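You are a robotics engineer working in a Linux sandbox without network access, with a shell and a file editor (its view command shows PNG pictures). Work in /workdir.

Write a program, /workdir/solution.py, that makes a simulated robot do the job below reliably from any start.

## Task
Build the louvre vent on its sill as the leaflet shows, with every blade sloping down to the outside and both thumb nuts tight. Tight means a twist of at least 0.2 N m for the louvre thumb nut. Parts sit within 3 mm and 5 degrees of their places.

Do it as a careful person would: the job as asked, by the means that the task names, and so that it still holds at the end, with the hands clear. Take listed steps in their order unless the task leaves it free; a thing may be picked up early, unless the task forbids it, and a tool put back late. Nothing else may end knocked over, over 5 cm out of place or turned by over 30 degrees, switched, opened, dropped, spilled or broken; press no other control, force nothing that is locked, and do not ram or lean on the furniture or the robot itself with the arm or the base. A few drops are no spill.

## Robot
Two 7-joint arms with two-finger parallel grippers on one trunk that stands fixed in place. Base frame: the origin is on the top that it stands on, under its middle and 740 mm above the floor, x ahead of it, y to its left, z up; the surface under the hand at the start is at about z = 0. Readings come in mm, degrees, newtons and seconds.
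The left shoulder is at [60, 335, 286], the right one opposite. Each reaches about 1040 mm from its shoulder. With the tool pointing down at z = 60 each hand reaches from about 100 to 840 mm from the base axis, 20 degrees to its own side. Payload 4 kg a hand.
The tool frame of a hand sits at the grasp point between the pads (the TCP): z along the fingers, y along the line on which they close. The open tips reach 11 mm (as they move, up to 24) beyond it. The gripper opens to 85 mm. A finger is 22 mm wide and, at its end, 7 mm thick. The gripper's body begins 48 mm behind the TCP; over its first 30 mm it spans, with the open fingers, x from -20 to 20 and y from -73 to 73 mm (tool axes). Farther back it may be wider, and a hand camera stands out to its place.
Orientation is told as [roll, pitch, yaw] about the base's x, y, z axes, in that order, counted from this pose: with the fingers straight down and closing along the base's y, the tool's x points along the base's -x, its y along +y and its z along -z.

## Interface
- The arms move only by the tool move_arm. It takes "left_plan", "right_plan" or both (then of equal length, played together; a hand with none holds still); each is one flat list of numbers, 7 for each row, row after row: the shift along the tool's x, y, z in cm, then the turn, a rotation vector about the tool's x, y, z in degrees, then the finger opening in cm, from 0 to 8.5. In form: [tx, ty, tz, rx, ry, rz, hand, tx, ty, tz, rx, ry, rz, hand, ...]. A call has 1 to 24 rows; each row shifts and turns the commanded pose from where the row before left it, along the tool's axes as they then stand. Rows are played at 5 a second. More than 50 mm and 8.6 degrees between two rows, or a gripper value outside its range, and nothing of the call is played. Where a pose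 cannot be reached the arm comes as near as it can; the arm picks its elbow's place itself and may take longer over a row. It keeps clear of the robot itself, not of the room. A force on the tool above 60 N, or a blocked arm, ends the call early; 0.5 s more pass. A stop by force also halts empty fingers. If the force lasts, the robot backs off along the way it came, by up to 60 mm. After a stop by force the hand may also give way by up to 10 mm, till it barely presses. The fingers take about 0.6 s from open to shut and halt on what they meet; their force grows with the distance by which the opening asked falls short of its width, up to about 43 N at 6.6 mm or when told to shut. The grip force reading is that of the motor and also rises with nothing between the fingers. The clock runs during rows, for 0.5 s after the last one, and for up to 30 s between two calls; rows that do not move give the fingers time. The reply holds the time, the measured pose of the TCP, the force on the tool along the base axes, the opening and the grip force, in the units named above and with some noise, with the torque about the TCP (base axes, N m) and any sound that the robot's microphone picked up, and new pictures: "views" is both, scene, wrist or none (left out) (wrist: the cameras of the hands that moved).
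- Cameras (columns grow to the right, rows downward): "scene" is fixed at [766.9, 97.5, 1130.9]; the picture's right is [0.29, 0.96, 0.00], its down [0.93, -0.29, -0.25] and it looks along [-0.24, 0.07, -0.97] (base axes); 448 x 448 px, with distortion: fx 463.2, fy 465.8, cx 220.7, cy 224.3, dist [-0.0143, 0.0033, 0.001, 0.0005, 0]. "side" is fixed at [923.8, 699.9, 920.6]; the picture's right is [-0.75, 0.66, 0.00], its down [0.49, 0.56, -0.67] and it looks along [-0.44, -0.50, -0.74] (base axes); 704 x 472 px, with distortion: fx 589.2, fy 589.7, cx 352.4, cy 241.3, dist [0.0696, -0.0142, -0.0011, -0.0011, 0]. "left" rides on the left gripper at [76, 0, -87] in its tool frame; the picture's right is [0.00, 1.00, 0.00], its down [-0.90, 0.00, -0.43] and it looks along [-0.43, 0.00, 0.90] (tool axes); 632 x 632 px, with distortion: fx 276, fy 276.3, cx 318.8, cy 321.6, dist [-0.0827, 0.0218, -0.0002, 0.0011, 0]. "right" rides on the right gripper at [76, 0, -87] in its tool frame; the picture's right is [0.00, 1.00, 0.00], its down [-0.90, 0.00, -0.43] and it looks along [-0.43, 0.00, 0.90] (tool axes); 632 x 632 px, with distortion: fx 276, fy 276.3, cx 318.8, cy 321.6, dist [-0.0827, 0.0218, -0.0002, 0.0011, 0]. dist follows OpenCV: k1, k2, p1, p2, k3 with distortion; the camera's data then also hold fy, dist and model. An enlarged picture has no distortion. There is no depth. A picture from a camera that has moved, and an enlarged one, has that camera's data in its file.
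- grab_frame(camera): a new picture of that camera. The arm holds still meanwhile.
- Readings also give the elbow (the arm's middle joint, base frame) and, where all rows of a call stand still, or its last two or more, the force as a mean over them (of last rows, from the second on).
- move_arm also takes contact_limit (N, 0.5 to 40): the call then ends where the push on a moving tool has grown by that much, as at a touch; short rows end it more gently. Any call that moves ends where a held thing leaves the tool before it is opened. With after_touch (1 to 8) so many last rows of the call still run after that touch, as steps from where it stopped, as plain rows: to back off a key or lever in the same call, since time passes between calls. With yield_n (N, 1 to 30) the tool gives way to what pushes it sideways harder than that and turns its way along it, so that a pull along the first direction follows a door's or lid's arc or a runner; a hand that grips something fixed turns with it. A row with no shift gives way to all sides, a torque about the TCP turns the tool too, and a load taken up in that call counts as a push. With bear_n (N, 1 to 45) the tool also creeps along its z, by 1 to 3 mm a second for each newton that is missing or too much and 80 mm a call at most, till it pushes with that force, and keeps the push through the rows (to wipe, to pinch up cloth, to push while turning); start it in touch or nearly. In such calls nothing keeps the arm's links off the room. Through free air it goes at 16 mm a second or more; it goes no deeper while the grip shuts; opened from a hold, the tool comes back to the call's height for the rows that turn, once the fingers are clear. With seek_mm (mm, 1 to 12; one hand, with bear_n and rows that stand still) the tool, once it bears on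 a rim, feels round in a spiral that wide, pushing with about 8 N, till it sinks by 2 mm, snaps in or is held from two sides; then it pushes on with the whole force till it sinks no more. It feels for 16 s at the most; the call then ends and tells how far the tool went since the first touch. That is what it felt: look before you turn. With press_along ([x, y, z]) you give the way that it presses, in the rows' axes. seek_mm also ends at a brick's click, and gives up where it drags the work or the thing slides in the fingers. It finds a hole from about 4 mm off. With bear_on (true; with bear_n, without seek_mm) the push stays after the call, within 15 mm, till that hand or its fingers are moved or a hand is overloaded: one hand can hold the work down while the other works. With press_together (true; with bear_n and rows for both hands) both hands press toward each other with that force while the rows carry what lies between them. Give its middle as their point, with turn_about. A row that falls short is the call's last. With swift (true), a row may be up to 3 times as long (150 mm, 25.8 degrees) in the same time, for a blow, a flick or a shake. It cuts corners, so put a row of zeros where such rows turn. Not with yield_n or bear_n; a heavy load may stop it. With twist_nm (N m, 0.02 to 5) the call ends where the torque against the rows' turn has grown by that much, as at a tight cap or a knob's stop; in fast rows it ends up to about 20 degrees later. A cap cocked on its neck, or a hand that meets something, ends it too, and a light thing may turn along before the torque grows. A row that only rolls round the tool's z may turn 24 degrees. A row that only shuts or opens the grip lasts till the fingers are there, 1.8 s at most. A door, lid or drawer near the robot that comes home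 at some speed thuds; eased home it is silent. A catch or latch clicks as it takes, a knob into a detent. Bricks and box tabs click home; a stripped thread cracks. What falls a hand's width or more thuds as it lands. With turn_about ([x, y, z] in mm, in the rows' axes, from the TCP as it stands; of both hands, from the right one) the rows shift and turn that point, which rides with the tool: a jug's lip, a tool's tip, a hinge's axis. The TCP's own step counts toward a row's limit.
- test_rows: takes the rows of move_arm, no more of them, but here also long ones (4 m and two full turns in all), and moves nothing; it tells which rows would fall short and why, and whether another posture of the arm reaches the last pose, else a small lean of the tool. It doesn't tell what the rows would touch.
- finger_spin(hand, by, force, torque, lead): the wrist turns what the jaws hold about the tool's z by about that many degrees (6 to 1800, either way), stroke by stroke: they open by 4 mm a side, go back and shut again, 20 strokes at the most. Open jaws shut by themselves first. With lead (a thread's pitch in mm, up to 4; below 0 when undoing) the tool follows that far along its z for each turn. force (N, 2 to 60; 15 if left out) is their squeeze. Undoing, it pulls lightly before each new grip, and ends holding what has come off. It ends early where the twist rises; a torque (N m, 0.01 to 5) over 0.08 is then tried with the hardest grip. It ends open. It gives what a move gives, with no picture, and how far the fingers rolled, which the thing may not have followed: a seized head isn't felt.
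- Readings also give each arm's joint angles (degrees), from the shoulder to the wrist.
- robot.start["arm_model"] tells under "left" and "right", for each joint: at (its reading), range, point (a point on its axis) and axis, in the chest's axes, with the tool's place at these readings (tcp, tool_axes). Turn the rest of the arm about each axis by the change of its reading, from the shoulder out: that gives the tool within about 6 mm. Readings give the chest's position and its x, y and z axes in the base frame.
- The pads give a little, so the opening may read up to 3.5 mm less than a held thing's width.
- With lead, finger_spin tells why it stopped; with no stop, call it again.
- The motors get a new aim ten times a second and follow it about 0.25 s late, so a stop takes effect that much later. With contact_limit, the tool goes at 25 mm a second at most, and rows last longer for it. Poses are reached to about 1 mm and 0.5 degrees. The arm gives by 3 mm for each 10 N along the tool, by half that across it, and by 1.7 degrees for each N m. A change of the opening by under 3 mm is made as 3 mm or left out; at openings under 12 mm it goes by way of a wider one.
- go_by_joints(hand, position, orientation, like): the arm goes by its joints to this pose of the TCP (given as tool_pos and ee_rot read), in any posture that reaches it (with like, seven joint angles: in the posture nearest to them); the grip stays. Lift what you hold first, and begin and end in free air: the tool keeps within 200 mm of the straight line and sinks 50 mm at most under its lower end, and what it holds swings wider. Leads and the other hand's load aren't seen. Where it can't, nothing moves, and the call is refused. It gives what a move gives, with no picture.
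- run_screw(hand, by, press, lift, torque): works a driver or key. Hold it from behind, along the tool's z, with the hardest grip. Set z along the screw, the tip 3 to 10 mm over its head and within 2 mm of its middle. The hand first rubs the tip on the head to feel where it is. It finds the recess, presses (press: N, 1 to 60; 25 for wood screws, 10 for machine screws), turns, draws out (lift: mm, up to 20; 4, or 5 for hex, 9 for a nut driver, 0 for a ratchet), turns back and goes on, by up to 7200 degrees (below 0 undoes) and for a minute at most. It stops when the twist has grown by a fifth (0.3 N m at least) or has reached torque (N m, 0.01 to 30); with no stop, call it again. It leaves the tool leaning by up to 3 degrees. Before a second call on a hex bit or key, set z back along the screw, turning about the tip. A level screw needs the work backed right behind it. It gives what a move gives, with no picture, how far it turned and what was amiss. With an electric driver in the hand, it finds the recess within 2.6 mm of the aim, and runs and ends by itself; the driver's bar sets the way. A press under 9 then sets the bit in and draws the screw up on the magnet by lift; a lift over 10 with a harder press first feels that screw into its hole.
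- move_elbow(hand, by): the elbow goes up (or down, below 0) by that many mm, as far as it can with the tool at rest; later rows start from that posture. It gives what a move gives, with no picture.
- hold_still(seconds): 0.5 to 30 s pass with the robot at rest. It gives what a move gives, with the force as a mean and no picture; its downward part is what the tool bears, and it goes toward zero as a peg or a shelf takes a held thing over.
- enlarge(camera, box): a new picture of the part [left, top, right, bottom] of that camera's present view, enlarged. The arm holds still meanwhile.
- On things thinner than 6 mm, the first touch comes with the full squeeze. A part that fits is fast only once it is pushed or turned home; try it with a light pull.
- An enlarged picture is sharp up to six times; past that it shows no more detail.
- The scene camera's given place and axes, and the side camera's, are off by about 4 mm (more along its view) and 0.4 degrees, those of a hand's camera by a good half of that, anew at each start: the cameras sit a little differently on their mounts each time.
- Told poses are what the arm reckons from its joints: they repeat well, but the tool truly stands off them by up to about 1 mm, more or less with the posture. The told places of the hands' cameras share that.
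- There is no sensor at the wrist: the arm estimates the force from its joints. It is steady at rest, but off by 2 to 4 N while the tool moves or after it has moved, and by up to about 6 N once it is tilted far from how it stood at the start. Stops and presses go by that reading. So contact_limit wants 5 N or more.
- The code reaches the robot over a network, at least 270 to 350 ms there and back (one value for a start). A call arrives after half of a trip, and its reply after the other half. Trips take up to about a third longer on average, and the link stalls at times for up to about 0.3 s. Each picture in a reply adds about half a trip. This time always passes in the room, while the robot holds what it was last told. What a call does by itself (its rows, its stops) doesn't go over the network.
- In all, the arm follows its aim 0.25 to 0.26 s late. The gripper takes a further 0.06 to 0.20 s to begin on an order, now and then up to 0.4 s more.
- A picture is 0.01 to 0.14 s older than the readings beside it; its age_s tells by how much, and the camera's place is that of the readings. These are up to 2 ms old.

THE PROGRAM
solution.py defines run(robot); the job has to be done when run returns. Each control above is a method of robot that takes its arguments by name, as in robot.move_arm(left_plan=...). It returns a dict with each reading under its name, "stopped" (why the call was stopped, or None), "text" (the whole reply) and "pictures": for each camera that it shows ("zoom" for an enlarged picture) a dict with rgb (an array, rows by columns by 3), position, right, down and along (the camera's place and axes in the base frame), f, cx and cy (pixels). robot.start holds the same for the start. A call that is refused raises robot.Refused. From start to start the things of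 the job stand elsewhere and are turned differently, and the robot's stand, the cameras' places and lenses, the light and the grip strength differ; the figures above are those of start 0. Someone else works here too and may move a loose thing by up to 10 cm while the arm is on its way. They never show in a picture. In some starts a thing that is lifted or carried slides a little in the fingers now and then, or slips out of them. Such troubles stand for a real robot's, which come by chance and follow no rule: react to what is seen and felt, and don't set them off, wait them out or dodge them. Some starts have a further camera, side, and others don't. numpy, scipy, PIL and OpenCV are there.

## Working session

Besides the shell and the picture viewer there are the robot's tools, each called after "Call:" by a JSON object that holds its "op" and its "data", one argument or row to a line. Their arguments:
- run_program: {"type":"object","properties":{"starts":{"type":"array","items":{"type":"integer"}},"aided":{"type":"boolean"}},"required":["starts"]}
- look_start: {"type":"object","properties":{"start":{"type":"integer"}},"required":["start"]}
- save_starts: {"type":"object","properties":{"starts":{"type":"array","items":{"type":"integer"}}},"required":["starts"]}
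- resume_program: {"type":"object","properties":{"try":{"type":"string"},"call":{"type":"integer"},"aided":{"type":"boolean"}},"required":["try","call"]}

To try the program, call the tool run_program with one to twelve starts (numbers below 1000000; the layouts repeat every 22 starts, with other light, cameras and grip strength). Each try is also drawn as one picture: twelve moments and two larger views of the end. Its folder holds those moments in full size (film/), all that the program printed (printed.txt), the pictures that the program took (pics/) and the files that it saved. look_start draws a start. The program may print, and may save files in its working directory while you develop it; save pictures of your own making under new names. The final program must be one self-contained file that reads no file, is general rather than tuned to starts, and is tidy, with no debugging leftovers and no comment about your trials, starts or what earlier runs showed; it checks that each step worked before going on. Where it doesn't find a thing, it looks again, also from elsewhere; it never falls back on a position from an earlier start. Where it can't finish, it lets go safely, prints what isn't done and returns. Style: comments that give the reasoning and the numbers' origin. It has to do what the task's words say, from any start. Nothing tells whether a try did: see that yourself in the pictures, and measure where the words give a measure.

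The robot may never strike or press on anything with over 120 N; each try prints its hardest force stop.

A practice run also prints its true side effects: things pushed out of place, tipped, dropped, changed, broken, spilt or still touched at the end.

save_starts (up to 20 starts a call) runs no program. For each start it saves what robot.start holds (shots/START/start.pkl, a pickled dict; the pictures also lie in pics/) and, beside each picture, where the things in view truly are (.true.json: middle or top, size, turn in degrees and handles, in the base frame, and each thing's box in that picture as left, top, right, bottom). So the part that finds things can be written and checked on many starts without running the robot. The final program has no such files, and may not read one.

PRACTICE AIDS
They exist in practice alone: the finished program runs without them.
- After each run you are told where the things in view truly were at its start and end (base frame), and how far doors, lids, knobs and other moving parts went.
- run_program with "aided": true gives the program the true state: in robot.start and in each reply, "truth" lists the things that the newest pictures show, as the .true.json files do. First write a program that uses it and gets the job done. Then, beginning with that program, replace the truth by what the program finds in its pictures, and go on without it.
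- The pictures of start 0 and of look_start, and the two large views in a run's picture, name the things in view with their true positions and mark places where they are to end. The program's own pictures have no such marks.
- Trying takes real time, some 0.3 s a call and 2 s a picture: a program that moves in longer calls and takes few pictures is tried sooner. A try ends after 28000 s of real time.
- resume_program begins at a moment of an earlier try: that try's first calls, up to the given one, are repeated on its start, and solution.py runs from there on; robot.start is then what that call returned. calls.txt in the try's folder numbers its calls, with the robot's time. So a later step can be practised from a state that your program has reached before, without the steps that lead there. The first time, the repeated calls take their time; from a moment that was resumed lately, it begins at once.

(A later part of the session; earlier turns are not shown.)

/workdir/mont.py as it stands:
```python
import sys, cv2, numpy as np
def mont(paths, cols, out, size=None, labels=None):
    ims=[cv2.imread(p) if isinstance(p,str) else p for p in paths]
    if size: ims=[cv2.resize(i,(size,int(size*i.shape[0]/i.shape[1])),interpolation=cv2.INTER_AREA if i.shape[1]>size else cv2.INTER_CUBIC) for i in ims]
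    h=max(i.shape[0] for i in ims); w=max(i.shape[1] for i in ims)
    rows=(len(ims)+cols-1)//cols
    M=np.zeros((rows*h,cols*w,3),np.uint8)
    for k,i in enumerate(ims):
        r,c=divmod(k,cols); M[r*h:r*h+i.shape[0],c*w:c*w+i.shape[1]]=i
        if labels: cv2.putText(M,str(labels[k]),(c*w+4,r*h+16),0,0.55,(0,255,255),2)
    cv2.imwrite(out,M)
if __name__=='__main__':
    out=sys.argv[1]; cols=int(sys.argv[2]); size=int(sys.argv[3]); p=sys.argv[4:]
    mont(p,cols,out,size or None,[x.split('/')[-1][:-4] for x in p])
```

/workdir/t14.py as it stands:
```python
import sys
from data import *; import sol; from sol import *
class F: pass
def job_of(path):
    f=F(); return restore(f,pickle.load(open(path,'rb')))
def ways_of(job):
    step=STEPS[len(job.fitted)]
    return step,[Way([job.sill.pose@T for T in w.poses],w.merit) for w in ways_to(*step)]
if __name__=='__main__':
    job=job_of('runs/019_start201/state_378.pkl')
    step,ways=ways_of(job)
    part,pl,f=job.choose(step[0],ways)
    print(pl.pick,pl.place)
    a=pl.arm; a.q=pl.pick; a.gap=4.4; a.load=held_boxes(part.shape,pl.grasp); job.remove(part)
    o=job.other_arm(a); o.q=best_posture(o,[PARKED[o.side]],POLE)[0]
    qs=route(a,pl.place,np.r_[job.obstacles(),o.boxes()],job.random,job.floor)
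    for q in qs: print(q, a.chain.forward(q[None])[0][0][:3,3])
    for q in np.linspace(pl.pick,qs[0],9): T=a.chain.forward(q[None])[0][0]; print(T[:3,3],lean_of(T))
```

```bash
cd /workdir && sed -n 290,520p src/g_build.py; cat src/z_dev.py; cat mk.py
```

```text
        arm.let_go(arm.width + 16)

    # Fitting.  Each gets the tool's poses along the rest of the part's way.

    def lower(self, arm, goal):
        """Sets the part down by touch.  Gives how far above the goal it came to rest."""
        arm.move(shift(z=-2) @ goal, step=1.5, contact_limit=TOUCH)
        return arm.tool[2, 3] - goal[2, 3]

    def set_down(self, arm, goal):
        if self.lower(arm, goal) > 6:
            raise Trouble('it meets something on its way down')

    def thread_on(self, arm, goal):
        """Lowers a part over a stud or a post.  Where it lands on a rim, the hand feels round."""
        for _ in range(3):
            if self.lower(arm, goal) < SEATED:
                return
            arm.move(rest=2, bear_n=10, seek_mm=3, press_along=(-arm.tool[2, :3]).tolist())
            arm.settle()
            goal = shift(*(arm.tool - goal)[:2, 3]) @ goal
        if self.lower(arm, goal) > SEATED:
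            raise Trouble('it does not go on')

    def fit_holder(self, arm, seat):
        def above(height):
            return shift(z=height - arm.tool[2, 3]) @ arm.aim

        self.thread_on(arm, shift(z=POST_TOP - 10 - STUD_TOP - 4) @ arm.aim)
        arm.settle()
        # Guided by the post it goes faster, and some rubbing is no stop.
        arm.move(above(min(seat[2, 3] + 5, arm.tool[2, 3])), contact_limit=20)
        self.thread_on(arm, above(seat[2, 3]))

    def fit_blade(self, arm, seat):
        # An end that lands on a holder turns the blade in the fingers, with too little force to be felt.
        before = self.hold.slide()[0]
        for height in (24, 5):
            arm.move(shift(z=height) @ seat, step=3, contact_limit=TOUCH)
            slide, share = self.hold.slide()
            if share < 0.45 or angle(before, slide) > 2.5:
                raise Trouble('it does not go between the holders')
        if self.lower(arm, seat) > SEATED:
            raise Trouble('it does not get down to its ledges')

    def fit_channel(self, arm, seat):
        inward = unit((seat - arm.tool)[:3, 3] * [1, 1, 0])
        arm.move(pose(inward * 2.5 + Z * 1.5) @ seat, step=2, contact_limit=TOUCH + 2)
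        if (seat - arm.tool)[:3, 3] @ inward > 2.5:
            raise Trouble('it does not slide on')
        self.lower(arm, shift(z=-1.5) @ arm.aim)

    def fit_head(self, arm, over, seat):
        self.go(arm, over)
        arm.back.append(over)
        arm.settle()
        self.thread_on(arm, seat)

    def fit_nut(self, arm, on, turned):
        self.thread_on(arm, on)
        # A first part of a turn under a light push starts the thread.
        arm.move(arm.aim @ inverse(on) @ turned, bear_n=5)
        arm.settle()

    def seated(self, part, pictures):
        """Whether most of these pictures show the part in the next seat, as closely as the task asks."""
        shape, verdicts = part.shape, []
        # What sits on a post or a stud cannot be off sideways, and its height is felt better than seen.
        limits = (3, 3, 3, 5, 5, 5) if part.kind in ('blade', 'channel') else (5, 5, 6, 5, 5, 5)
        for picture in pictures:
            T = self.frame_error(picture) @ self.next_seat()
            others = in_the_way(self.others(part), shape, T, [picture])
            U, share = refine([picture], shape, T, (2, 2, 5, 2, 2, 0) if part.kind == 'nut' else (2,) * 6, 4, others)
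            score = match(picture, shape, U, np.zeros((1, 3)), 1.5 / picture.scale(U[:3, 3]), others)[0]
            off = np.abs(apart(T @ pose(shape.middle), U @ pose(shape.middle)))
            note('seated', part.kind, score, share, apart(T, U))
            debug([picture], part.kind, U, others)
            # The blade below can pass for a missing one, with up to four fifths of the edges.
            verdicts.append(share > (0.85 if part.kind == 'blade' else 0.6) and score > LIKELY and (off < limits).all())
        return 2 * sum(verdicts) > len(verdicts)

    def next_seat(self):
        step = STEPS[len(self.fitted)]
        return self.sill.pose @ (shift(z=THREAD_START - NUT_FOOT - 1) if step[0] == 'nut' else np.eye(4)) @ seat_of(*step)

    def accept(self, part):
        part.pose, part.faint = self.next_seat(), False
        self.remove(part)
        self.things.append(part)
        self.fitted.append(part)

    def advance(self):
        """Does the next step of the leaflet, or a move that prepares it."""
        step = STEPS[len(self.fitted)]
        ways = [Way([self.sill.pose @ T for T in way.poses], way.merit) for way in ways_to(*step)]
        part, plan, fitting = self.choose(step[0], ways)
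        note('PLAN', step, part.kind, fitting, plan.arm.name, plan.merit, 'lean', lean_of(plan.start @ plan.grasp.tool), lean_of(plan.way.poses[-1] @ plan.grasp.tool), part.middle())
        self.carry(part, plan, fitting)
        if fitting:
            if not self.seated(part, [self.look(plan.arm)]):
                self.lose(part)
                raise Trouble(f'the {part.kind} is not seen in its place')
            self.accept(part)

    def right_sill(self):
        """A knock can leave the sill wedged between its stops, tipped by up to 9 degrees.  Fingers
        that shut where a stud belongs push it upright; then they press it down."""
        self.tipped = False
        obstacles = np.concatenate([POLE] + [t.boxes() for t in self.others(self.sill)])
        for side in (1, -1):
            options = []
            for arm, grasp in itertools.product(self.arms, pinches(np.array([side * POST_X, 0, 190]), Y, 6, -Z, (0, -20, 20), 4, room=39)):
                tools = way_out(grasp, self.sill.pose @ grasp.tool)[::-1]
                posture, merit = best_posture(arm, tools, np.r_[obstacles, PARKING[-arm.side]])
                options.append((merit * room_for(grasp, tools, obstacles), arm, posture, tools[-1]))
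            merit, arm, posture, tool = max(options, key=lambda o: o[0])
            if merit > 0:
                self.travel(arm, posture)
                arm.back = [arm.tool]
                self.go(arm, tool, opening=85)
                for opening in (60, 45, 30, 15, 3):
                    arm.move(opening=opening, rest=1)
                arm.move(shift(z=-6) @ tool, step=1.5, contact_limit=TOUCH)
                arm.let_go(40)
                self.back_out(arm)

    def regroup(self):
        """After a setback: the hands come up, and what is missing is looked for, first in its place."""
        for arm in self.arms:
            self.back_out(arm)
        if self.tipped:
            self.right_sill()
        if len(self.fitted) < len(STEPS):
            kind = STEPS[len(self.fitted)][0]
            middle = carry(self.next_seat(), SHAPES[kind].middle)
            for part in [t for t in self.missing if t.kind == kind and np.linalg.norm((t.middle() - middle)[:2]) < 50][:1]:
                if self.seated(part, self.close_views(middle, 0.7 * part.shape.radius + 15)):
                    self.missing.remove(part)
                    self.accept(part)
        self.hunt()

    def tighten(self, nut):
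        """Spins a nut down its stud till it takes the torque, and makes sure that it then sits on the head."""
        plan = next(self.plans(nut, [nut.pose], [way_down(T) for T in twins('nut', nut.pose)], True), None)
        if not plan:
            raise Trouble('no hand gets at the nut')
        arm, grasp = plan.arm, plan.grasp
        self.travel(arm, plan.pick)
        arm.back = [arm.tool]
        error = self.frame_error(self.look(arm), nut)
        picture = self.look(arm, nut.middle() + block(*[(-18, 18)] * 3))
        T, share = refine([picture], nut.shape, error @ plan.start, (1, 1, 3, 0, 0, 0), 4, self.hiding(nut, [picture]))
        note('nut', share, apart(error @ plan.start, T))
        debug([picture], 'nut', T)
        if share < 0.5:
            self.lose(nut)
            raise Trouble('the nut is not on its stud')
        arm.settle()
        self.go(arm, T @ grasp.tool, opening=grasp.opening)
        stopped, rolled = None, 0
        # The M6 thread has a pitch of 1 mm; the nut has some 7 mm to go.
        while not stopped and rolled < 10 * 360:
            stopped = arm.call('finger_spin', hand=arm.name, by=min(1800, 10 * 360 + 6 - rolled), force=20, torque=TORQUE, lead=1)
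            rolled += max(abs(arm.reply['fingers rolled']), 90)
        arm.settle()
        arm.let_go(grasp.opening)
        arm.back = way_out(grasp, arm.tool)[:0:-1]
        self.back_out(arm)
        picture = self.look(arm, nut.middle() + block(*[(-18, 18)] * 3))
        T = refine([picture], nut.shape, shift(z=-min(rolled / 360, T[2, 3] - NUT_FOOT)) @ T, (1, 1, 3, 0, 0, 0), 4)[0]
        nut.pose = shift(z=T[2, 3] - nut.pose[2, 3]) @ nut.pose
        note('tightened', rolled, T[2, 3])
        if 'torque' not in str(stopped) or T[2, 3] > NUT_FOOT + 3:
            raise Trouble(f'the nut stands {T[2, 3] - NUT_FOOT:.0f} mm over the head; the turning ended so: {stopped}')

    def build(self):
        self.survey()
        self.setback = bool(self.missing)
        self.carry_on()

    def carry_on(self):
        tries = collections.Counter()
        while self.twists:
            stage = len(self.fitted), len(self.twists)
            tries[stage] += 1
            if tries[stage] > TRIES:
                raise Trouble('too many tries')
            note('STAGE', self)
            try:
                if self.setback or self.tipped:
                    self.setback = False
                    self.regroup()
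                elif len(self.fitted) < len(STEPS):
                    self.advance()
                else:
                    self.tighten(min(self.fitted[-2:], key=lambda t: distance(t.pose, self.sill.pose @ seat_of('nut', self.twists[0], 0))))
                    self.twists.pop(0)
            except Trouble as trouble:
                print(f'setback: {trouble}')
                self.setback = True

    def withdraw(self):
        """Leaves the hands empty and clear."""
        for arm in self.arms:
            with contextlib.suppress(Trouble):
                if arm.width:
                    self.put_down(arm)
            with contextlib.suppress(Trouble):
                self.back_out(arm)
        for arm in self.arms:
            with contextlib.suppress(Trouble):
                self.park(arm)

    def undone(self):
        parts = [f'{kind} {level + 1}' if kind[-6:] in ('holder', 'blade') else kind for kind, _, level in STEPS[len(self.fitted):]]
        return ', '.join(parts + ['tightening the nuts'] * bool(self.twists))


def run(robot):
    job = Job(robot)
    try:
        job.build()
    except Trouble as trouble:
        print(f'Stopped: {trouble}.')
    job.withdraw()
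    print(f'Not done: {job.undone()}.' if job.twists else 'The louvre vent is built and both nuts are tight.')


# ---- development only
import pickle, time, traceback
np.set_printoptions(precision=2, suppress=True, linewidth=200)
def note(*what):
    if what[0] == 'STAGE':
        return save(what[1])
    print('   ', *[round(float(w), 2) if isinstance(w, (float, np.floating)) else w for w in what], flush=True)

class Logged:
    def __init__(s, robot):
        s.r, s.start, s.n, s.Refused = robot, robot.start, 0, robot.Refused
    def __getattr__(s, name):
        if name.startswith('_'): raise AttributeError(name)
        def call(**kw):
            try: o = getattr(s.r, name)(**kw)
            except s.Refused as e:
                print('REFUSED', name, str(e)[:60], {k: np.round(v).tolist() for k, v in kw.items() if k in ('like', 'position')}); raise
            s.n += 1
            h = kw.get('hand') or kw.get('camera') or ('left' if 'left_plan' in kw else 'right')
            extra = {k: v for k, v in kw.items() if k not in ('hand', 'camera', 'left_plan', 'right_plan', 'position', 'orientation', 'like', 'box', 'press_along')}
            if name == 'go_by_joints': extra['dq'] = round(np.abs(np.array(kw['like']) - o[h + '_joint angles']).max())
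            if name in ('grab_frame', 'enlarge'): print(f'#{s.n} {name} {h}')
            else:
                more = o['text'].split('chest axes')[-1].split('\n')[1:] + [l for l in o['text'].split('\n') if 'sound' in l]
                print(f"#{s.n} {o['time_s']:.0f}s {name} {h}", extra, o[h + '_tool_pos'], o[h + '_ee_rot'], 'F', o[h + '_ft_force'], 'M', o[h + '_moment'], 'gap', o[h + '_finger_gap'], o[h + '_grip_force'], ' | '.join(l[:110] for l in more), flush=True)
            return o
        return call

def debug(pictures, kind, T, others=()):
    for k, picture in enumerate(pictures):
        im = picture.rgb[..., ::-1].astype(np.uint8).copy()
        for u, v in edge_samples(picture, SHAPES[kind], T, others)[1]:
            if abs(u) < 2000 and abs(v) < 2000: cv2.circle(im, (int(round(u)), int(round(v))), 1, (0, 0, 255), -1)
        cv2.imwrite(f'fit_{ROBOT.n:03d}_{k}_{kind.split()[-1]}.jpg', im)

def save(job):
    robot = job.robot
    for a in job.arms: a.lens.rgb = a.lens.free = None; a.lens.cache = {}
    state = dict(n=robot.n, job={k: v for k, v in vars(job).items() if k not in ('robot', 'arms', 'things', 'loose', 'sill', 'missing', 'fitted', 'failed', 'hold')},
                 arms=[{**{k: v for k, v in vars(a).items() if k not in ('chain', 'lens', 'robot', 'reply')}, 'chain': vars(a.chain), 'lens': vars(a.lens)} for a in job.arms],
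                 things=[(t.kind, t.pose, t in job.loose) for t in job.things], missing=[(t.kind, t.pose) for t in job.missing],
                 fitted=[job.things.index(t) for t in job.fitted])
    pickle.dump(state, open(f'state_{robot.n:03d}.pkl', 'wb'))
    print(f'=== fitted {len(job.fitted)} at call {robot.n}', flush=True)

def restore(robot, state):
    def make(cls, d):
        o = cls.__new__(cls); o.__dict__.update(d); return o
    job = make(Job, state['job']); job.robot = robot; robot.n = state['n']; job.failed = []; vars(job).setdefault('slots', []); vars(job).setdefault('tipped', False)
    job.arms = [make(Arm, {**a, 'chain': make(Chain, a['chain']), 'lens': make(Picture, a['lens']), 'robot': robot}) for a in state['arms']]
    job.things = [Thing(k, T) for k, T, _ in state['things']]
    job.loose = [t for t, s in zip(job.things, state['things']) if s[2]]
    job.missing = [Thing(*m) for m in state['missing']]
    job.fitted = [job.things[k] for k in state['fitted']]
    job.sill = next(t for t in job.things if t.kind == 'sill')
    return job

STATE = None
LAST = 99
final_run, final_advance, final_withdraw = run, Job.advance, Job.withdraw

def advance(self):
    if len(self.fitted) >= LAST: raise KeyboardInterrupt
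    final_advance(self)
Job.advance = advance

DROPS = 0
final_pick, final_survey = Job.pick, Job.survey

def let_fall(job, part, plan):
    arm, rnd, kind = plan.arm, job.dice, part.kind
    h = rnd.uniform(55, 110); arm.move(shift(z=h) @ arm.aim, contact_limit=GUARD)
    if kind == 'blade':
        T = shift(*rnd.uniform(-25, 25, 2)) @ pose(arm.aim[:3, 3]) @ turn(Z, rnd.uniform(-25, 25)) @ pose(-arm.aim[:3, 3]) @ arm.aim @ turn(X, rnd.uniform(-15, 15))
        options = [T]
    else:
        a = {'nut': 58, 'channel': 20, 'head': 12}.get(kind, 55)
        options = [arm.aim @ turn(Y, s * a) for s in rnd.permutation([1, -1])] + [arm.aim @ turn(X, 35 * s) for s in (1, -1)]
    boxes = np.r_[hand_boxes(plan.grasp.opening), arm.load]
    for T in options:
        if hand_clearance(line_of([arm.aim, T], 10), boxes, np.r_[job.obstacles(), BASES]).min() > 5 and lean_of(T) < 70:
            arm.back.append(arm.aim); arm.move(T, contact_limit=GUARD); break
    part.pose = arm.tool @ inverse(plan.grasp.tool); job.missing.append(part); arm.let_go(plan.grasp.opening + 10)
    raise Slipped(f'DEV dropped the {kind} from {h:.0f} at {part.middle().round()}')

def pick(self, part, plan):
    final_pick(self, part, plan)
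    if part.kind in getattr(self, 'victims', ()):
        self.victims.remove(part.kind); let_fall(self, part, plan)
Job.pick = pick

def survey(self):
    final_survey(self)
    if not DROPS: return
    self.dice = np.random.default_rng(int(abs(self.robot.start['left_tool_pos'][0]) * 10) + DROPS)
    for kind in ['nut', self.dice.choice(['grey holder', 'black holder']), self.dice.choice(['channel', 'channel', 'head'])]:
        kind = str(kind); self.victims = [kind]
        ways = [Way([self.sill.pose @ T for T in w.poses], w.merit) for w in ways_to(*next(s for s in STEPS if s[0] == kind))]
        options = [(t, next(self.plans(t, [t.pose], [way_down(t.pose)], True), None)) for t in self.loose if t.kind == kind]
        options = [o for o in options if o[1]]
        if not options: continue
        part, plan = options[self.dice.integers(len(options))]; setback = False
        for k in range(8):
            note('STAGE', self)
            try:
                if k == 0: self.carry(part, plan, False)
                elif setback or part in self.missing: setback = False; self.regroup()
                elif lean_of(part.pose @ turn(X, 180)) < 3 and part.pose[2, 3] < 3 or kind == 'channel' and abs(part.pose[2, 2]) > 0.998:
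                    print(f'DEV {kind} stands at {part.middle().round()}'); break
                else:
                    plan = self.relay(part, ways)
                    print(f'DEV {kind} lies {part.middle().round()} z-axis {part.pose[:3, 2].round(2)}; relay {plan and (round(plan.merit, 2), plan.grasp.width)}')
                    if not plan: break
                    self.carry(part, plan, False)
            except Trouble as trouble:
                print(f'setback: {trouble}'); setback = True
    self.victims = ['blade']
Job.survey = survey

def run(robot):
    import builtins
    t0 = time.time(); said = []
    def tee(*a, **k):
        if a and isinstance(a[0], str) and not a[0].startswith(('#', '   ', '===')): said.append(f'[{robot.n}] ' + a[0][:130])
        builtins.print(*a, **k)
    globals()['print'] = tee
    robot = globals()['ROBOT'] = Logged(robot)
    try:
        if STATE:
            import base64
            job = restore(robot, pickle.loads(base64.b64decode(STATE))); job.carry_on(); job.withdraw()
        else:
            final_run(robot)
    except KeyboardInterrupt:
        pass
    except Exception:
        traceback.print_exc(); said.append(traceback.format_exc()[-600:])
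    builtins.print(' ' * 2600)
    builtins.print('\n'.join(said), 'wall', round(time.time() - t0), 'cpu', round(time.process_time()), 'MB', __import__('resource').getrusage(0).ru_maxrss // 1024)
# usage: mk.py [LAST] [state.pkl]  -> solution.py (development build)
import sys,glob,base64,pickle
s=''.join(open(f).read() for f in sorted(glob.glob('/workdir/src/*.py')))
open('/workdir/sol.py','w').write(s)
import os
s=s.replace('DROPS = 0','DROPS = '+os.environ.get('DROPS','0'))
if len(sys.argv)>1: s=s.replace('LAST = 99',f'LAST = {sys.argv[1]}')
if len(sys.argv)>2:
    b=open(sys.argv[2],'rb').read(); print('resume at call',pickle.loads(b)['n'])
    s=s.replace('STATE = None',f'STATE = {base64.b64encode(b)!r}')
open('/workdir/solution.py','w').write(s)
```

```bash
cd /workdir && cat lg.sh; cat sub.py; cat pv.py; ./lg.sh 026_start457 85 190 b | cut -c1-220
```

```text
#!/bin/bash
# lg.sh run from to : compact log between call numbers
python3 - "$@" <<'PY'
import sys,re
run,a,b=sys.argv[1],int(sys.argv[2]),int(sys.argv[3]); brief=len(sys.argv)>4; n=0
for l in open(f'/workdir/runs/{run}/printed.txt'):
    m=re.match(r'#(\d+)',l)
    if m: n=int(m[1])
    if not l.strip() or not a<=n<=b: continue
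    if re.match(r'#\d+ (grab_frame|enlarge)',l): continue
    if brief and ('go_by_joints' in l and 'REFUSED' not in l): continue
    l=re.sub(r' M \[[^]]*\]','',l).replace("'contact_limit': ",'cl').replace('move_arm ','').replace('go_by_joints','J').replace('the force on the tool changed by as much as was asked','TOUCH').replace('array','').replace(', ',',')
    l=re.sub(r'; the commanded.*','',l); l=re.sub(r' +',' ',l)
    print(l.rstrip()[:260])
PY
def sub(f,a,b,n=1):
    f=f if '/' in f else '/workdir/src/'+[x for x in __import__('os').listdir('/workdir/src') if x.startswith(f)][0]
    s=open(f).read(); assert s.count(a)>=1,(f,a); assert n==0 or s.count(a)==1,('ambiguous',f,a); open(f,'w').write(s.replace(a,b))
# pv.py RUN cols size call[:x0,y0,x1,y1] ... -> v/a.png
import sys,os,re,cv2,numpy as np
run,cols,size=sys.argv[1],int(sys.argv[2]),int(sys.argv[3])
calls=[int(m[1]) for l in open(f'runs/{run}/printed.txt') if (m:=re.match(r'#(\d+) (grab_frame|enlarge)',l))]
names=sorted((f for f in os.listdir(f'runs/{run}/pics') if f.endswith('.png') and not f.startswith('000')),key=lambda n:int(n.split('_')[0]))
by=dict(zip(calls,names)); ims=[]
if os.path.exists('v/a.png'): os.remove('v/a.png')
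for a in sys.argv[4:]:
    n,*c=a.split(':')
    if n[0]=='f':
        import glob; im=cv2.imread(sorted(glob.glob(f'runs/{run}/fit_{n[1:]}*'))[0])
    else: im=cv2.imread(f'runs/{run}/pics/{by[int(n)]}')
    if c: x0,y0,x1,y1=map(int,c[0].split(',')); im=im[y0:y1,x0:x1]
    im=cv2.resize(im,(size,size),interpolation=cv2.INTER_AREA if im.shape[0]>size else cv2.INTER_CUBIC)
    cv2.putText(im,a,(4,16),0,0.5,(0,255,255),1); ims.append(im)
while len(ims)%cols: ims.append(np.zeros_like(ims[0]))
cv2.imwrite('v/a.png',np.vstack([np.hstack(ims[k:k+cols]) for k in range(0,len(ims),cols)]))
 locate blade 0.85 1.0 [ 0.51 -0.33 0. -0. 0. -0.05]
#87 358s left {cl14} [412.5,-25.6,112.5] [0.1,-0.2,140.2] F [0.5,0.0,1.1] gap 20.3 0.0
 locate blade 0.85 1.0 [-0.09 0.04 0. 0. 0. -0.05]
#89 362s left {cl14} [412.9,-25.8,57.6] [0.1,-0.2,140.2] F [-0.4,0.3,1.4] gap 20.3 0.0
#90 364s left {} [413.4,-25.7,57.7] [0.0,0.2,139.9] F [0.8,1.6,0.0] gap 4.5 20.3
 gauge [ 0. 0.65 0. -0. -0. -0.05]
 held blade [1.0,1.0] [-1.38 0.81 -1.65 -0.02 1.79 0.09]
#93 375s left {cl14} [412.1,-26.1,282.9] [-0.1,0.2,139.9] F [1.0,0.2,-1.8] gap 4.5 19.8
 frame 0.77 [ 0.1 0.56 -0.25 0.08 0.01 -0. ]
 held blade [1.0,0.95] [-0.29 -0. -0.48 0. 0.38 0. ]
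#99 388s left {cl14} [330.6,-137.3,106.2] [-34.9,-0.4,135.0] F [1.8,0.3,-2.8] gap 4.5 19.6
 held blade [1.0,0.97] [ 0.1 -0.11 -0.01 0. -0.6 0. ]
#102 392s left {cl8} [330.6,-137.7,89.3] [-35.2,-0.1,135.1] F [1.1,-0.6,-1.9] gap 4.5 19.5
 held blade [1.0,1.0] [-0.02 -0.07 0.24 -0. -0.23 -0.05]
#105 395s left {cl8} [330.7,-137.4,70.5] [-35.2,-0.1,135.1] F [1.5,1.2,0.0] gap 4.5 19.7
 held blade [1.0,0.97] [ 0.1 -0.08 -0.02 0. -0.41 -0.04]
#108 398s left {cl8} [330.9,-138.3,66.0] [-35.5,0.1,135.1] F [2.7,1.4,3.1] gap 4.5 19.8
 at seat [ 1.03 0.71 0.67 0.58 -0.17 0.16]
#109 400s left {} [330.7,-138.3,65.8] [-35.6,0.1,135.0] F [1.9,1.1,-0.1] gap 20.8 0.0
#110 402s left {cl14} [317.8,-150.5,90.5] [-35.5,0.2,135.0] F [-0.4,1.0,-1.3] gap 20.8 0.1
#111 410s left {cl14} [318.2,-150.7,266.0] [-35.5,0.2,135.0] F [0.9,1.6,-0.5] gap 20.8 0.0
 frame 0.81 [-0.04 0.48 -0.21 0.05 0.04 0.04]
 seated blade 0.69 0.85 [-0.91 -0.02 0.51 -0.04 -0.51 -0.27]
setback: the blade is not seen in its place
=== fitted 2 at call 112
 frame 0.75 [-0.12 0.43 0.27 -0.01 -0.05 0. ]
 seated blade 0.69 0.86 [-0.47 -0.12 0.94 1.33 0.22 0.39]
 frame 0.68 [-0.94 0.7 -0.04 -0.04 0.06 0.01]
 seated blade 0.81 0.85 [-0.13 -0.31 0.53 1.66 0.12 0.74]
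 frame 0.82 [-0.91 0.16 0.28 0.03 0.04 0.06]
 seated blade 0.75 0.85 [-0.74 0.24 -0.1 0.36 0.87 0.45]
 hunt blade [(0.72,[339.0,-130.0,42.0]),(0.3,[341.0,-124.0,54.0])]
 identify blade [0.09,0.68,0.2,0.68] 0.54 [ 339.46 -129.6 42.17] [-0.71 0.7 -0.01] [ 0.5 0.5 -0.71]
=== fitted 2 at call 139
 PLAN ('blade',0,0) blade True left 0.28 lean 52.51 44.81 [ 339.46 -129.6 42.17]
 locate blade 0.47 0.84 [ 0.34 0.72 0.72 0. 0.06 -0.06]
#143 582s left {cl14} [338.6,-155.1,115.1] [-49.6,20.8,112.8] F [0.7,0.5,-1.3] gap 20.8 0.1
 locate blade 0.4 0.84 [ 1.01 0.33 0.34 -0. -0.1 0.1 ]
#145 586s left {cl14} [338.4,-158.4,64.4] [-48.9,21.3,112.9] F [1.4,-3.1,4.2] gap 25.9 0.1
#146 592s left {} [338.5,-158.2,64.3] [-48.9,21.7,112.7] F [0.8,-3.6,3.8] gap 25.9 10.3
#147 598s left {} [338.0,-158.4,65.9] [-49.0,21.7,112.7] F [0.1,1.9,1.2] gap 25.3 0.1
setback: the fingers closed to 25.9 mm on the blade
=== fitted 2 at call 147
#148 602s left {cl14} [338.9,-154.7,115.3] [-48.8,21.0,113.3] F [1.4,1.4,-0.8] gap 20.8 0.1
#149 609s left {cl14} [340.4,-153.5,268.4] [-48.8,21.1,113.2] F [1.5,-1.0,-2.3] gap 20.8 0.1
#150 610s left {cl14} [340.5,-153.4,268.0] [-48.8,21.1,113.3] F [1.5,-1.0,-2.0] gap 20.8 0.0
 frame 0.72 [ 0.23 0.01 0.42 0.04 -0.01 0.05]
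 seated blade 0.69 0.81 [1.32 0.09 0.87 0.95 0.31 0.33]
 frame 0.78 [-0.11 -0.76 0.14 0.03 0.15 0.09]
 seated blade 0.77 0.85 [-0.39 1.01 -1.55 0.14 1.44 0.55]
 frame 0.66 [-0.1 -0.26 -0.13 -0.03 0.12 0.02]
 seated blade 0.77 0.82 [ 1.14 -0.51 0.89 1.71 0.17 0.66]
 hunt blade [(0.67,[339.0,-129.0,41.0]),(0.43,[371.0,-162.0,41.0])]
 identify blade [0.16,0.66,0.28,0.26,0.2,0.13,0.67] 0.62 [ 338.35 -128.18 41.95] [-0.71 0.71 -0. ] [ 0.5 0.5 -0.71]
=== fitted 2 at call 178
 PLAN ('blade',0,0) blade True left 0.28 lean 52.21 44.81 [ 338.35 -128.18 41.95]
 locate blade 0.5 0.83 [ 0.85 0.56 0.56 -0. -0.06 0.06]
#182 779s left {cl14} [337.6,-153.4,114.2] [-49.1,20.8,112.8] F [-0.2,-1.7,-2.2] gap 20.8 0.1
 locate blade 0.4 0.84 [ 0.52 -0.34 -0.34 -0. -0.02 0.02]
#184 783s left {cl14} [338.1,-158.1,66.0] [-48.9,21.4,112.8] F [0.9,-5.8,6.3] gap 24.8 0.1
setback: the hand met something over the blade: the arm fell short
=== fitted 2 at call 184
#185 786s left {cl14} [338.2,-147.8,108.4] [-49.1,20.5,112.9] F [1.4,0.2,-1.5] gap 20.0 0.1
#186 787s left {cl25} [337.1,-153.8,114.4] [-49.1,20.5,112.9] F [0.4,2.5,-1.1] gap 20.0 0.0
#187 794s left {cl14} [337.5,-153.7,267.9] [-49.1,20.5,112.9] F [2.2,0.7,-3.6] gap 20.0 0.0
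#188 795s left {cl14} [337.5,-153.7,267.6] [-49.1,20.5,112.9] F [2.2,0.7,-3.7] gap 20.0 0.0
```

```bash
cd /workdir && ./lg.sh 026_start457 188 420 b | grep -v '^#' | cut -c1-200; ls runs/026_start457/ | grep -E 'fit_(112|1[12][0-9]|267)'
```

```text
 frame 0.7 [-0.01 0.03 0.74 0.04 -0.02 0.03]
 seated blade 0.69 0.86 [ 1.82 0.23 -0.19 1.01 0.47 0.45]
 frame 0.75 [ 0.07 -0.94 -0.17 0.01 0.01 0.12]
 seated blade 0.77 0.86 [ 0.62 -0.12 -0.46 0.35 0.95 0.35]
 frame 0.64 [-0.15 -0.15 -0.61 -0.04 0.07 0.01]
 seated blade 0.77 0.83 [ 1.48 -1.02 0.43 1.71 0.15 0.54]
=== fitted 3 at call 196
 PLAN ('grey holder',1,1) grey holder True right 0.32 lean 35.0 35.0 [331.22 188.25 20. ]
 locate grey holder 0.65 0.9 [-0.32 -0.27 0. -0. -0. -0.2 ]
 locate grey holder 0.61 0.99 [ 0.21 0.01 0. -0. 0. -0.12]
 frame 0.92 [-0.19 -0.72 0.22 0.03 0.06 0.1 ]
 held grey holder [0.98,0.98,0.98,0.98,0.98] [-0.08 0.18 -0.75 0.03 -0.01 -0.21]
 at seat [-0.59 -0.35 0.35 0.03 -0.15 0.14]
 frame 0.94 [-0.57 -0.33 0.18 0.02 0.01 0.01]
 seated grey holder 0.6 0.95 [ 0.46 0.8 2.23 1.14 -0.23 0.13]
=== fitted 4 at call 217
 PLAN ('black holder',-1,1) black holder True left 0.28 lean 30.0 30.0 [ 617.65 -135.68 20. ]
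 locate black holder 0.66 0.92 [ 0.09 0.18 -0. 0. 0. 0.09]
 locate black holder 0.72 0.8 [ 0.79 0.16 -0. 0. 0. 0.39]
 frame 0.86 [ 0.06 -0.02 0.57 0.01 -0.05 0.01]
 held black holder [0.96,0.96,0.96,0.94,0.96] [ 0.47 0.54 -0.37 -0.22 0.29 0.19]
 at seat [ 0.09 0.51 0.29 0.34 0.14 -0. ]
 frame 0.87 [-0.15 -0.33 0.4 -0.04 -0.01 -0.06]
 seated black holder 0.52 0.7 [-0.52 0.85 -0.67 0.59 0.78 0.33]
=== fitted 5 at call 239
 PLAN ('blade',0,1) blade True left 0.65 lean 0.0 35.0 [434.24 0.9 30.5 ]
 locate blade 0.85 1.0 [ 0.64 -0.43 0. 0. 0. -0.02]
 locate blade 0.83 1.0 [-0.23 0.13 0. 0. 0. -0.02]
 gauge [-0.25 0.1 0. -0.2 -0. 0.06]
 held blade [1.0,0.97] [-0.9 0.81 -1.22 -0.02 1.13 0.09]
 frame 0.77 [-0.25 -0.15 -0.25 0.02 0.04 0.01]
 held blade [1.0,1.0] [-0.77 0.01 -0.93 -0. 1.24 -0.08]
 held blade [1.0,1.0] [-0.48 -0.03 -0.93 0. 0.57 -0.01]
 held blade [1.0,1.0] [-0.35 -0.03 -0.67 0. 0.17 -0.02]
 held blade [1.0,0.97] [ 0.03 -0.1 -0.29 0. -0.29 0.02]
 at seat [-0.3 0.73 0.99 0.11 -0.24 0.3 ]
 frame 0.77 [ 0.13 -0.47 -0.29 -0. 0. 0.05]
 seated blade 0.67 0.83 [-0.15 -0.1 0.3 0.37 -0.1 0.14]
setback: the blade is not seen in its place
=== fitted 5 at call 267
 frame 0.63 [-0.03 -0.13 -0.08 0. -0. 0.07]
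 seated blade 0.67 0.79 [ 0.15 -0.07 0.49 1.07 0.44 0.69]
 frame 0.65 [-1.3 -0.97 -0.39 0.02 0.07 0.1 ]
 seated blade 0.73 0.88 [-0.61 0.75 -1.62 0.39 1.47 0.78]
 frame 0.65 [-1.45 -0.06 -0.59 -0.03 0.06 0.07]
 seated blade 0.61 0.75 [1.26 0.35 0.66 3.77 0.39 1.81]
 hunt blade [(0.18,[43.0,-389.0,2.0]),(0.58,[339.0,-129.0,82.0]),(0.37,[237.0,-436.0,9.0])]
 identify blade [0.2,0.56,0.12,0.57] 0.59 [ 339.53 -128.47 82.15] [ 0.71 -0.71 0.01] [-0.49 -0.49 0.72]
=== fitted 5 at call 294
 PLAN ('blade',0,1) blade True left 0.32 lean 45.82 45.0 [ 339.53 -128.47 82.15]
 locate blade 0.51 0.7 [-1.38 -0.17 0.18 0. 0.18 0.19]
 locate blade 0.42 0.93 [ 0.36 0.17 -0.17 0. 0.05 0.05]
setback: the fingers closed to 36.8 mm on the blade
=== fitted 5 at call 301
 frame 0.65 [ 0.01 0.2 -0.06 0.01 0.02 0.1 ]
 seated blade 0.68 0.8 [-0.17 -0.24 0.31 1.11 0.4 0.45]
 frame 0.66 [-1.24 -0.77 -0.35 0.03 0.07 0.15]
 seated blade 0.73 0.86 [-0.81 0.53 -1.77 0.35 1.68 0.69]
 frame 0.65 [-1.33 0.26 -0.65 -0.01 0.05 0.08]
 seated blade 0.6 0.74 [-0.28 1.87 -0.17 2.52 0.41 1.24]
 hunt blade [(0.57,[339.0,-129.0,82.0]),(0.38,[238.0,-433.0,14.0])]
 identify blade [0.23,0.56,0.29,0.08,0.56] 0.54 [ 339.63 -128.9 82.89] [ 0.71 -0.71 0. ] [-0.5 -0.49 0.71]
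=== fitted 5 at call 331
 PLAN ('blade',0,1) blade True left 0.32 lean 45.62 45.0 [ 339.63 -128.9 82.89]
 locate blade 0.48 0.64 [-1.1 0.58 -0.56 0. 0.18 0.19]
 locate blade 0.4 0.83 [-0.27 -0. 0. -0. -0.1 -0.1 ]
setback: the fingers closed to 37.1 mm on the blade
=== fitted 5 at call 338
 frame 0.64 [-0.29 0.85 0.3 0.04 -0. 0.1 ]
 seated blade 0.67 0.78 [-0.25 0.53 1.37 1.01 0.25 0.31]
 frame 0.61 [-1.23 -0.17 -0.08 0.05 0.05 0.15]
 seated blade 0.75 0.86 [-0.78 1.23 -0.49 0.32 1.54 0.68]
 frame 0.6 [-1.29 0.79 -0.42 -0.01 0. 0.1 ]
 seated blade 0.63 0.77 [0.34 0.91 1.42 3.26 0.3 0.94]
 hunt blade [(0.59,[337.0,-130.0,82.0]),(0.35,[233.0,-440.0,12.0])]
 identify blade [0.17,0.57,0.17,0.58] 0.58 [ 338.18 -129.98 83.52] [ 0.71 -0.71 0. ] [-0.49 -0.49 0.72]
=== fitted 5 at call 368
 PLAN ('blade',0,1) blade True left 0.37 lean 51.7 44.81 [ 338.18 -129.98 83.52]
 locate blade 0.51 0.83 [-0.8 -0.82 0.8 0. 0.02 0.02]
 locate blade 0.41 0.87 [-0.91 -0.03 0.03 0. 0. 0. ]
setback: the fingers closed to 24.3 mm on the blade
=== fitted 5 at call 376
 frame 0.55 [-0.18 -0.23 0.4 -0.01 -0.01 0.1 ]
 seated blade 0.66 0.86 [1.5 0.22 0.85 1.38 0.28 0.31]
 frame 0.63 [-0.4 0.13 -0.46 -0.03 0.06 0.06]
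 seated blade 0.62 0.82 [1.1 0.5 1.01 3.33 0.28 0.98]
 frame 0.63 [-0.29 -0.87 0.02 0.02 0.04 0.13]
 seated blade 0.7 0.85 [-0.66 0.95 -0.96 0.45 0.57 0.22]
=== fitted 6 at call 386
 PLAN ('grey holder',1,2) grey holder True right 0.34 lean 25.0 25.0 [243.19 108.65 20. ]
 locate grey holder 0.66 0.92 [-0.29 0.23 -0. -0. 0. 0.04]
 locate grey holder 0.6 0.92 [-0.04 -0.49 0. 0. 0. -0.08]
 frame 0.87 [ 0.04 -0.28 0.29 0.06 0.01 -0.02]
 held grey holder [0.98,0.98,0.98,0.66,0.75] [-0.35 0.1 0.18 -0.2 0.14 0.04]
 at seat [-0.1 -0.68 0.12 -0.04 0.14 0.02]
 frame 0.87 [ 0.46 -0.42 -0.02 0.06 0.03 -0.06]
 seated grey holder 0.56 0.79 [ 0.11 0.02 0.7 -0.1 -0.24 -0.25]
=== fitted 7 at call 408
 PLAN ('black holder',-1,2) black holder True left 0.1 lean 35.0 35.0 [554.48 -96.91 20. ]
 locate black holder 0.64 0.95 [ 0.1 -0.18 -0. 0. 0. 0.57]
 locate black holder 0.69 0.93 [ 0.76 0.23 -0. 0. 0. -0.3 ]
fit_112_0_blade.jpg
fit_119_0_blade.jpg
fit_267_0_blade.jpg
```

```bash
cd /workdir && python3 pv.py 026_start457 3 480 f112_0 f115_0 f267_0 && echo ok; grep -h 'seated blade' runs/02[0-6]_*/printed.txt | awk '{print $4}' | sort | uniq -c
```

```text
      3 0.38
      2 0.47
      1 0.49
      1 0.5
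      1 0.51
      3 0.53
      2 0.54
      1 0.56
      1 0.74
      2 0.75
      1 0.77
      1 0.78
      1 0.79
      1 0.8
      1 0.81
      2 0.82
      3 0.83
      1 0.84
      6 0.85
      6 0.86
      1 0.87
      1 0.88
      1 0.89
      2 0.9
      1 0.91
      2 0.92
      2 0.94
      6 0.95
      1 0.96
      4 0.97
      7 0.98
     10 0.99
     19 1.0Traceback (most recent call last):
  File "/workdir/pv.py", line 11, in <module>
    import glob; im=cv2.imread(sorted(glob.glob(f'runs/{run}/fit_{n[1:]}*'))[0])
                               ~~~~~~~~~~~~~~~~~~~~~~~~~~~~~~~~~~~~~~~~~~~~~^^^
IndexError: list index out of range
```

```bash
cd /workdir && python3 pv.py 026_start457 2 740 f112_0:150,100,520,470 f267_0:150,100,520,470 && echo ok; grep -B1 -A1 'seated blade' runs/02[0-6]_*/printed.txt | grep -E 'seated blade 0\.[0-9]+ 0\.[3-8]' | cut -c1-140
```

```text
ok
runs/021_start249/printed.txt:    seated blade 0.67 0.83 [-0.37  0.09  0.47  0.43 -0.23 -0.09]
runs/021_start254/printed.txt:    seated blade 0.21 0.56 [-3.84 -0.24 -1.88  3.53  1.85  0.62]
runs/021_start254/printed.txt:    seated blade 0.34 0.5 [-0.67  2.05  0.67  2.84 -2.65 -0.72]
runs/021_start254/printed.txt:    seated blade 0.33 0.47 [-0.67  1.53  1.48  2.55 -1.62 -0.44]
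runs/021_start254/printed.txt:    seated blade 0.35 0.49 [-0.02  2.49  0.16  3.45 -2.57 -0.62]
runs/021_start254/printed.txt:    seated blade 0.34 0.53 [-0.88  0.59  3.34  2.17 -0.    0.2 ]
runs/021_start254/printed.txt:    seated blade 0.34 0.51 [-0.39  1.89  1.09  3.24 -1.68 -0.47]
runs/022_start342/printed.txt:    seated blade 0.74 0.84 [-1.97  0.1   0.04 -0.27  1.27  0.55]
runs/022_start342/printed.txt:    seated blade 0.21 0.47 [-1.62 -1.59 -0.71 -3.07  0.89  0.61]
runs/022_start342/printed.txt:    seated blade 0.26 0.38 [ 0.55 -6.6   4.89 -8.79  0.24  0.08]
runs/022_start342/printed.txt:    seated blade 0.26 0.38 [ 0.94 -6.37  4.47 -8.79  0.38  0.22]
runs/022_start342/printed.txt:    seated blade 0.26 0.38 [ 0.21 -6.26  4.29 -8.16  0.3   0.12]
runs/022_start342/printed.txt:    seated blade 0.35 0.75 [-0.2  -0.1   3.63 -6.84  0.46  0.37]
runs/022_start342/printed.txt:    seated blade 0.34 0.53 [-1.   -3.    1.64 -9.1  -0.46 -0.37]
runs/022_start342/printed.txt:    seated blade 0.35 0.54 [-0.84 -2.92  1.56 -9.08 -0.67 -0.52]
runs/022_start342/printed.txt:    seated blade 0.35 0.54 [-1.04 -2.67  0.8  -9.24 -0.25 -0.2 ]
runs/023_start342/printed.txt:    seated blade 0.24 0.53 [ 0.03  2.2   0.81  0.36 -0.87  0.18]
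runs/026_start440/printed.txt:    seated blade 0.59 0.89 [ 1.3  -0.65  1.41  1.1  -0.42 -0.13]
runs/026_start443/printed.txt:    seated blade 0.67 0.85 [ 0.36  0.03  0.04  0.03 -0.07  0.14]
runs/026_start443/printed.txt:    seated blade 0.56 0.87 [-0.72 -0.6   0.5   0.15 -0.33 -0.2 ]
runs/026_start457/printed.txt:    seated blade 0.69 0.85 [-0.91 -0.02  0.51 -0.04 -0.51 -0.27]
runs/026_start457/printed.txt:    seated blade 0.69 0.86 [-0.47 -0.12  0.94  1.33  0.22  0.39]
runs/026_start457/printed.txt:    seated blade 0.81 0.85 [-0.13 -0.31  0.53  1.66  0.12  0.74]
runs/026_start457/printed.txt:    seated blade 0.75 0.85 [-0.74  0.24 -0.1   0.36  0.87  0.45]
runs/026_start457/printed.txt:    seated blade 0.69 0.81 [1.32 0.09 0.87 0.95 0.31 0.33]
runs/026_start457/printed.txt:    seated blade 0.77 0.85 [-0.39  1.01 -1.55  0.14  1.44  0.55]
runs/026_start457/printed.txt:    seated blade 0.77 0.82 [ 1.14 -0.51  0.89  1.71  0.17  0.66]
runs/026_start457/printed.txt:    seated blade 0.69 0.86 [ 1.82  0.23 -0.19  1.01  0.47  0.45]
runs/026_start457/printed.txt:    seated blade 0.77 0.86 [ 0.62 -0.12 -0.46  0.35  0.95  0.35]
runs/026_start457/printed.txt:    seated blade 0.77 0.83 [ 1.48 -1.02  0.43  1.71  0.15  0.54]
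runs/026_start457/printed.txt:    seated blade 0.67 0.83 [-0.15 -0.1   0.3   0.37 -0.1   0.14]
runs/026_start457/printed.txt:    seated blade 0.67 0.79 [ 0.15 -0.07  0.49  1.07  0.44  0.69]
runs/026_start457/printed.txt:    seated blade 0.73 0.88 [-0.61  0.75 -1.62  0.39  1.47  0.78]
runs/026_start457/printed.txt:    seated blade 0.61 0.75 [1.26 0.35 0.66 3.77 0.39 1.81]
runs/026_start457/printed.txt:    seated blade 0.68 0.8 [-0.17 -0.24  0.31  1.11  0.4   0.45]
runs/026_start457/printed.txt:    seated blade 0.73 0.86 [-0.81  0.53 -1.77  0.35  1.68  0.69]
runs/026_start457/printed.txt:    seated blade 0.6 0.74 [-0.28  1.87 -0.17  2.52  0.41  1.24]
runs/026_start457/printed.txt:    seated blade 0.67 0.78 [-0.25  0.53  1.37  1.01  0.25  0.31]
runs/026_start457/printed.txt:    seated blade 0.75 0.86 [-0.78  1.23 -0.49  0.32  1.54  0.68]
runs/026_start457/printed.txt:    seated blade 0.63 0.77 [0.34 0.91 1.42 3.26 0.3  0.94]
runs/026_start457/printed.txt:    seated blade 0.66 0.86 [1.5  0.22 0.85 1.38 0.28 0.31]
runs/026_start457/printed.txt:    seated blade 0.62 0.82 [1.1  0.5  1.01 3.33 0.28 0.98]
runs/026_start457/printed.txt:    seated blade 0.7 0.85 [-0.66  0.95 -0.96  0.45  0.57  0.22]
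```

View /workdir/v/a.png

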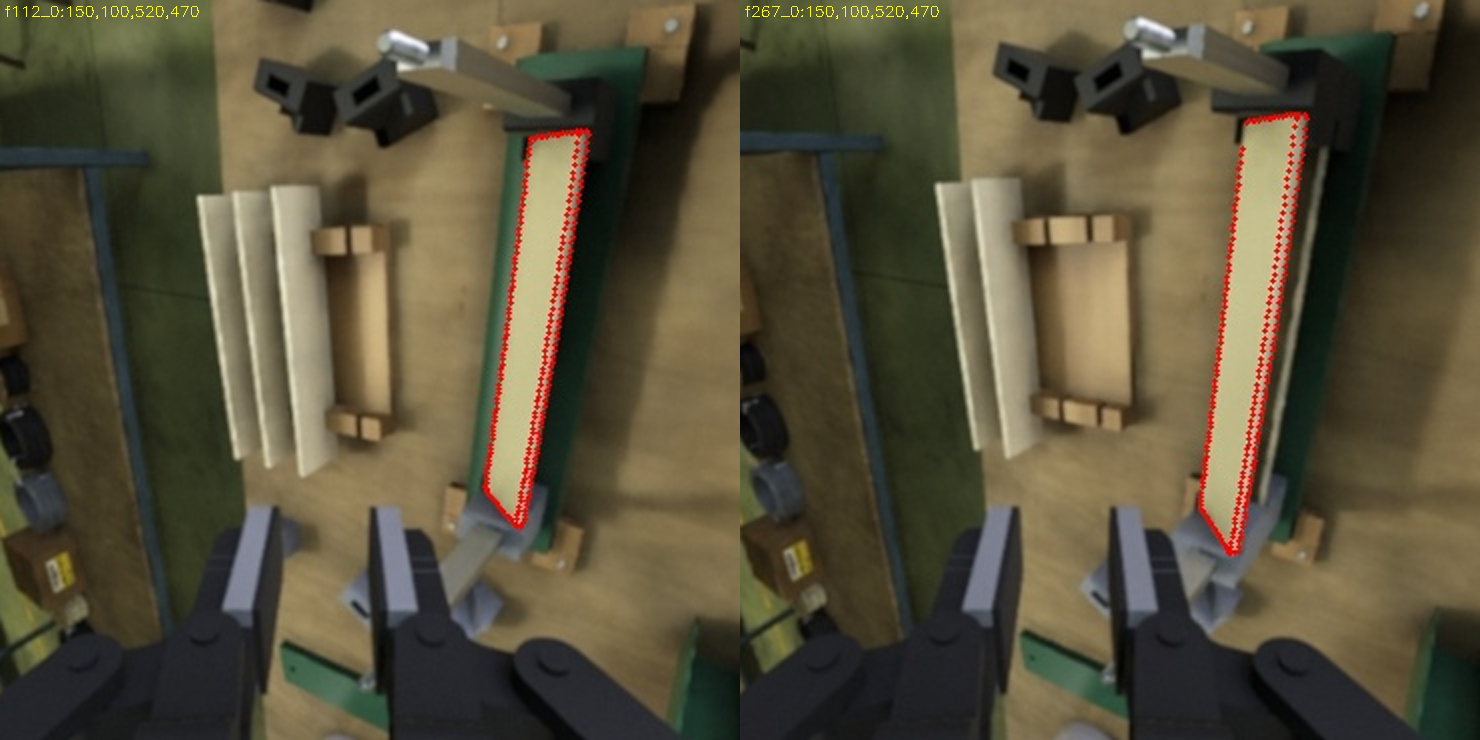

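```bash
cd /workdir && cat t28.py; cat t18.py; cat t30.py
```

```text
# multi-view seat checks, replayed
from t18 import *
import sol
class R: n=0
sol.ROBOT=R; sol.debug=lambda *a:None
for run in ('021_start248','021_start254','022_start331','022_start342'):
    L=[l for l in open(f'runs/{run}/printed.txt') if l.strip()]; by=pics_by_call(run); done=0
    for k,l in enumerate(L):
        if l.startswith('==='): state=int(l.split()[-1]); pics=[]
        if l.startswith('#') and l.split()[1]=='enlarge' and 'state' in dir(): pics.append((int(l.split()[0][1:]),l.split()[2]))
        if l.strip().startswith('seated') and 'frame' not in L[k-1] and done<4:
            done+=1
            job=job_of(f'runs/{run}/state_{state:03d}.pkl'); ps=[]
            for n,name in pics[-3:]:
                arm=job.arms[name=='right']; p=Picture(runpic(run,by[n]),arm.wood,arm.fix); p.bias=arm.bias; ps.append(p)
            print(run,l.strip()); print('  ->',job.seated(Thing(STEPS[len(job.fitted)][0],np.eye(4)),ps))
from t14 import *
from mont import mont
import os,re
def pics_by_call(run):
    """my call number -> picture name"""
    calls=[int(m[1]) for l in open(f'runs/{run}/printed.txt') if (m:=re.match(r'#(\d+) (grab_frame|enlarge)',l))]
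    names=sorted((f[:-4] for f in os.listdir(f'runs/{run}/pics') if f.endswith('.png') and not f.startswith('000')),key=lambda n:int(n.split('_')[0]))
    assert len(calls)==len(names),(len(calls),len(names))
    return dict(zip(calls,names))
def draw(p,sh,T,others=(),col=(0,0,255),im=None):
    im=p.rgb[...,::-1].copy() if im is None else im
    for u,v in edge_samples(p,sh,T,others)[1]:
        if abs(u)<3000 and abs(v)<3000: cv2.circle(im,(int(round(u)),int(round(v))),1,col,-1)
    return im
def pic(run,job,n,armname=None):
    name=pics_by_call(run)[n]
    if armname is None:
        for l in open(f'runs/{run}/printed.txt'):
            if l.startswith(f'#{n} '): armname=l.split()[2]
    arm=job.arms[armname=='right']
    return Picture(runpic(run,name),arm.wood,arm.fix)
if __name__=='__main__':
    run='021_start254'; job=job_of(f'runs/{run}/state_384.pkl')
    b=[t for t in job.loose if t.kind=='blade'][0]
    ims=[]
    for n in (387,389):
        p=pic(run,job,n); 
        s,T=home_in([p],b.shape,b.pose,Z,(X,Y),4,2); print(s,apart(b.pose,T))
        print([round(float(x),2) for x in match(p,b.shape,b.pose,np.outer(np.arange(-6,7),b.pose[:3,0]),0.5)])
        ims.append(draw(p,b.shape,b.pose))
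    mont(ims,2,'v/n1.jpg',700)
from t18 import *
run='026_start454'; job=job_of(f'runs/{run}/state_297.pkl')
ims=[]
for n in (295,297):
    p=pic(run,job,n); arm=job.arms[1]; tool=p.told@inverse(CAMERA); im=p.rgb[...,::-1].copy()
    pole = [box((-20, 20), (-20, 20), (z, z + 100)) for z in range(0, 800, 100)]
    for bs,c in ((move_boxes(tool,hand_boxes(56)[:7]),(0,0,255)),(job.other_arm(arm).boxes(),(255,0,0)),(BASES,(0,255,0)),(np.r_[POLE[1:],pole],(0,255,255))):
        for b in bs: cv2.polylines(im,[p.outline(box_corners(b))],True,c,1)
    ims.append(im)
mont(ims,2,'v/n1.jpg',632)
```

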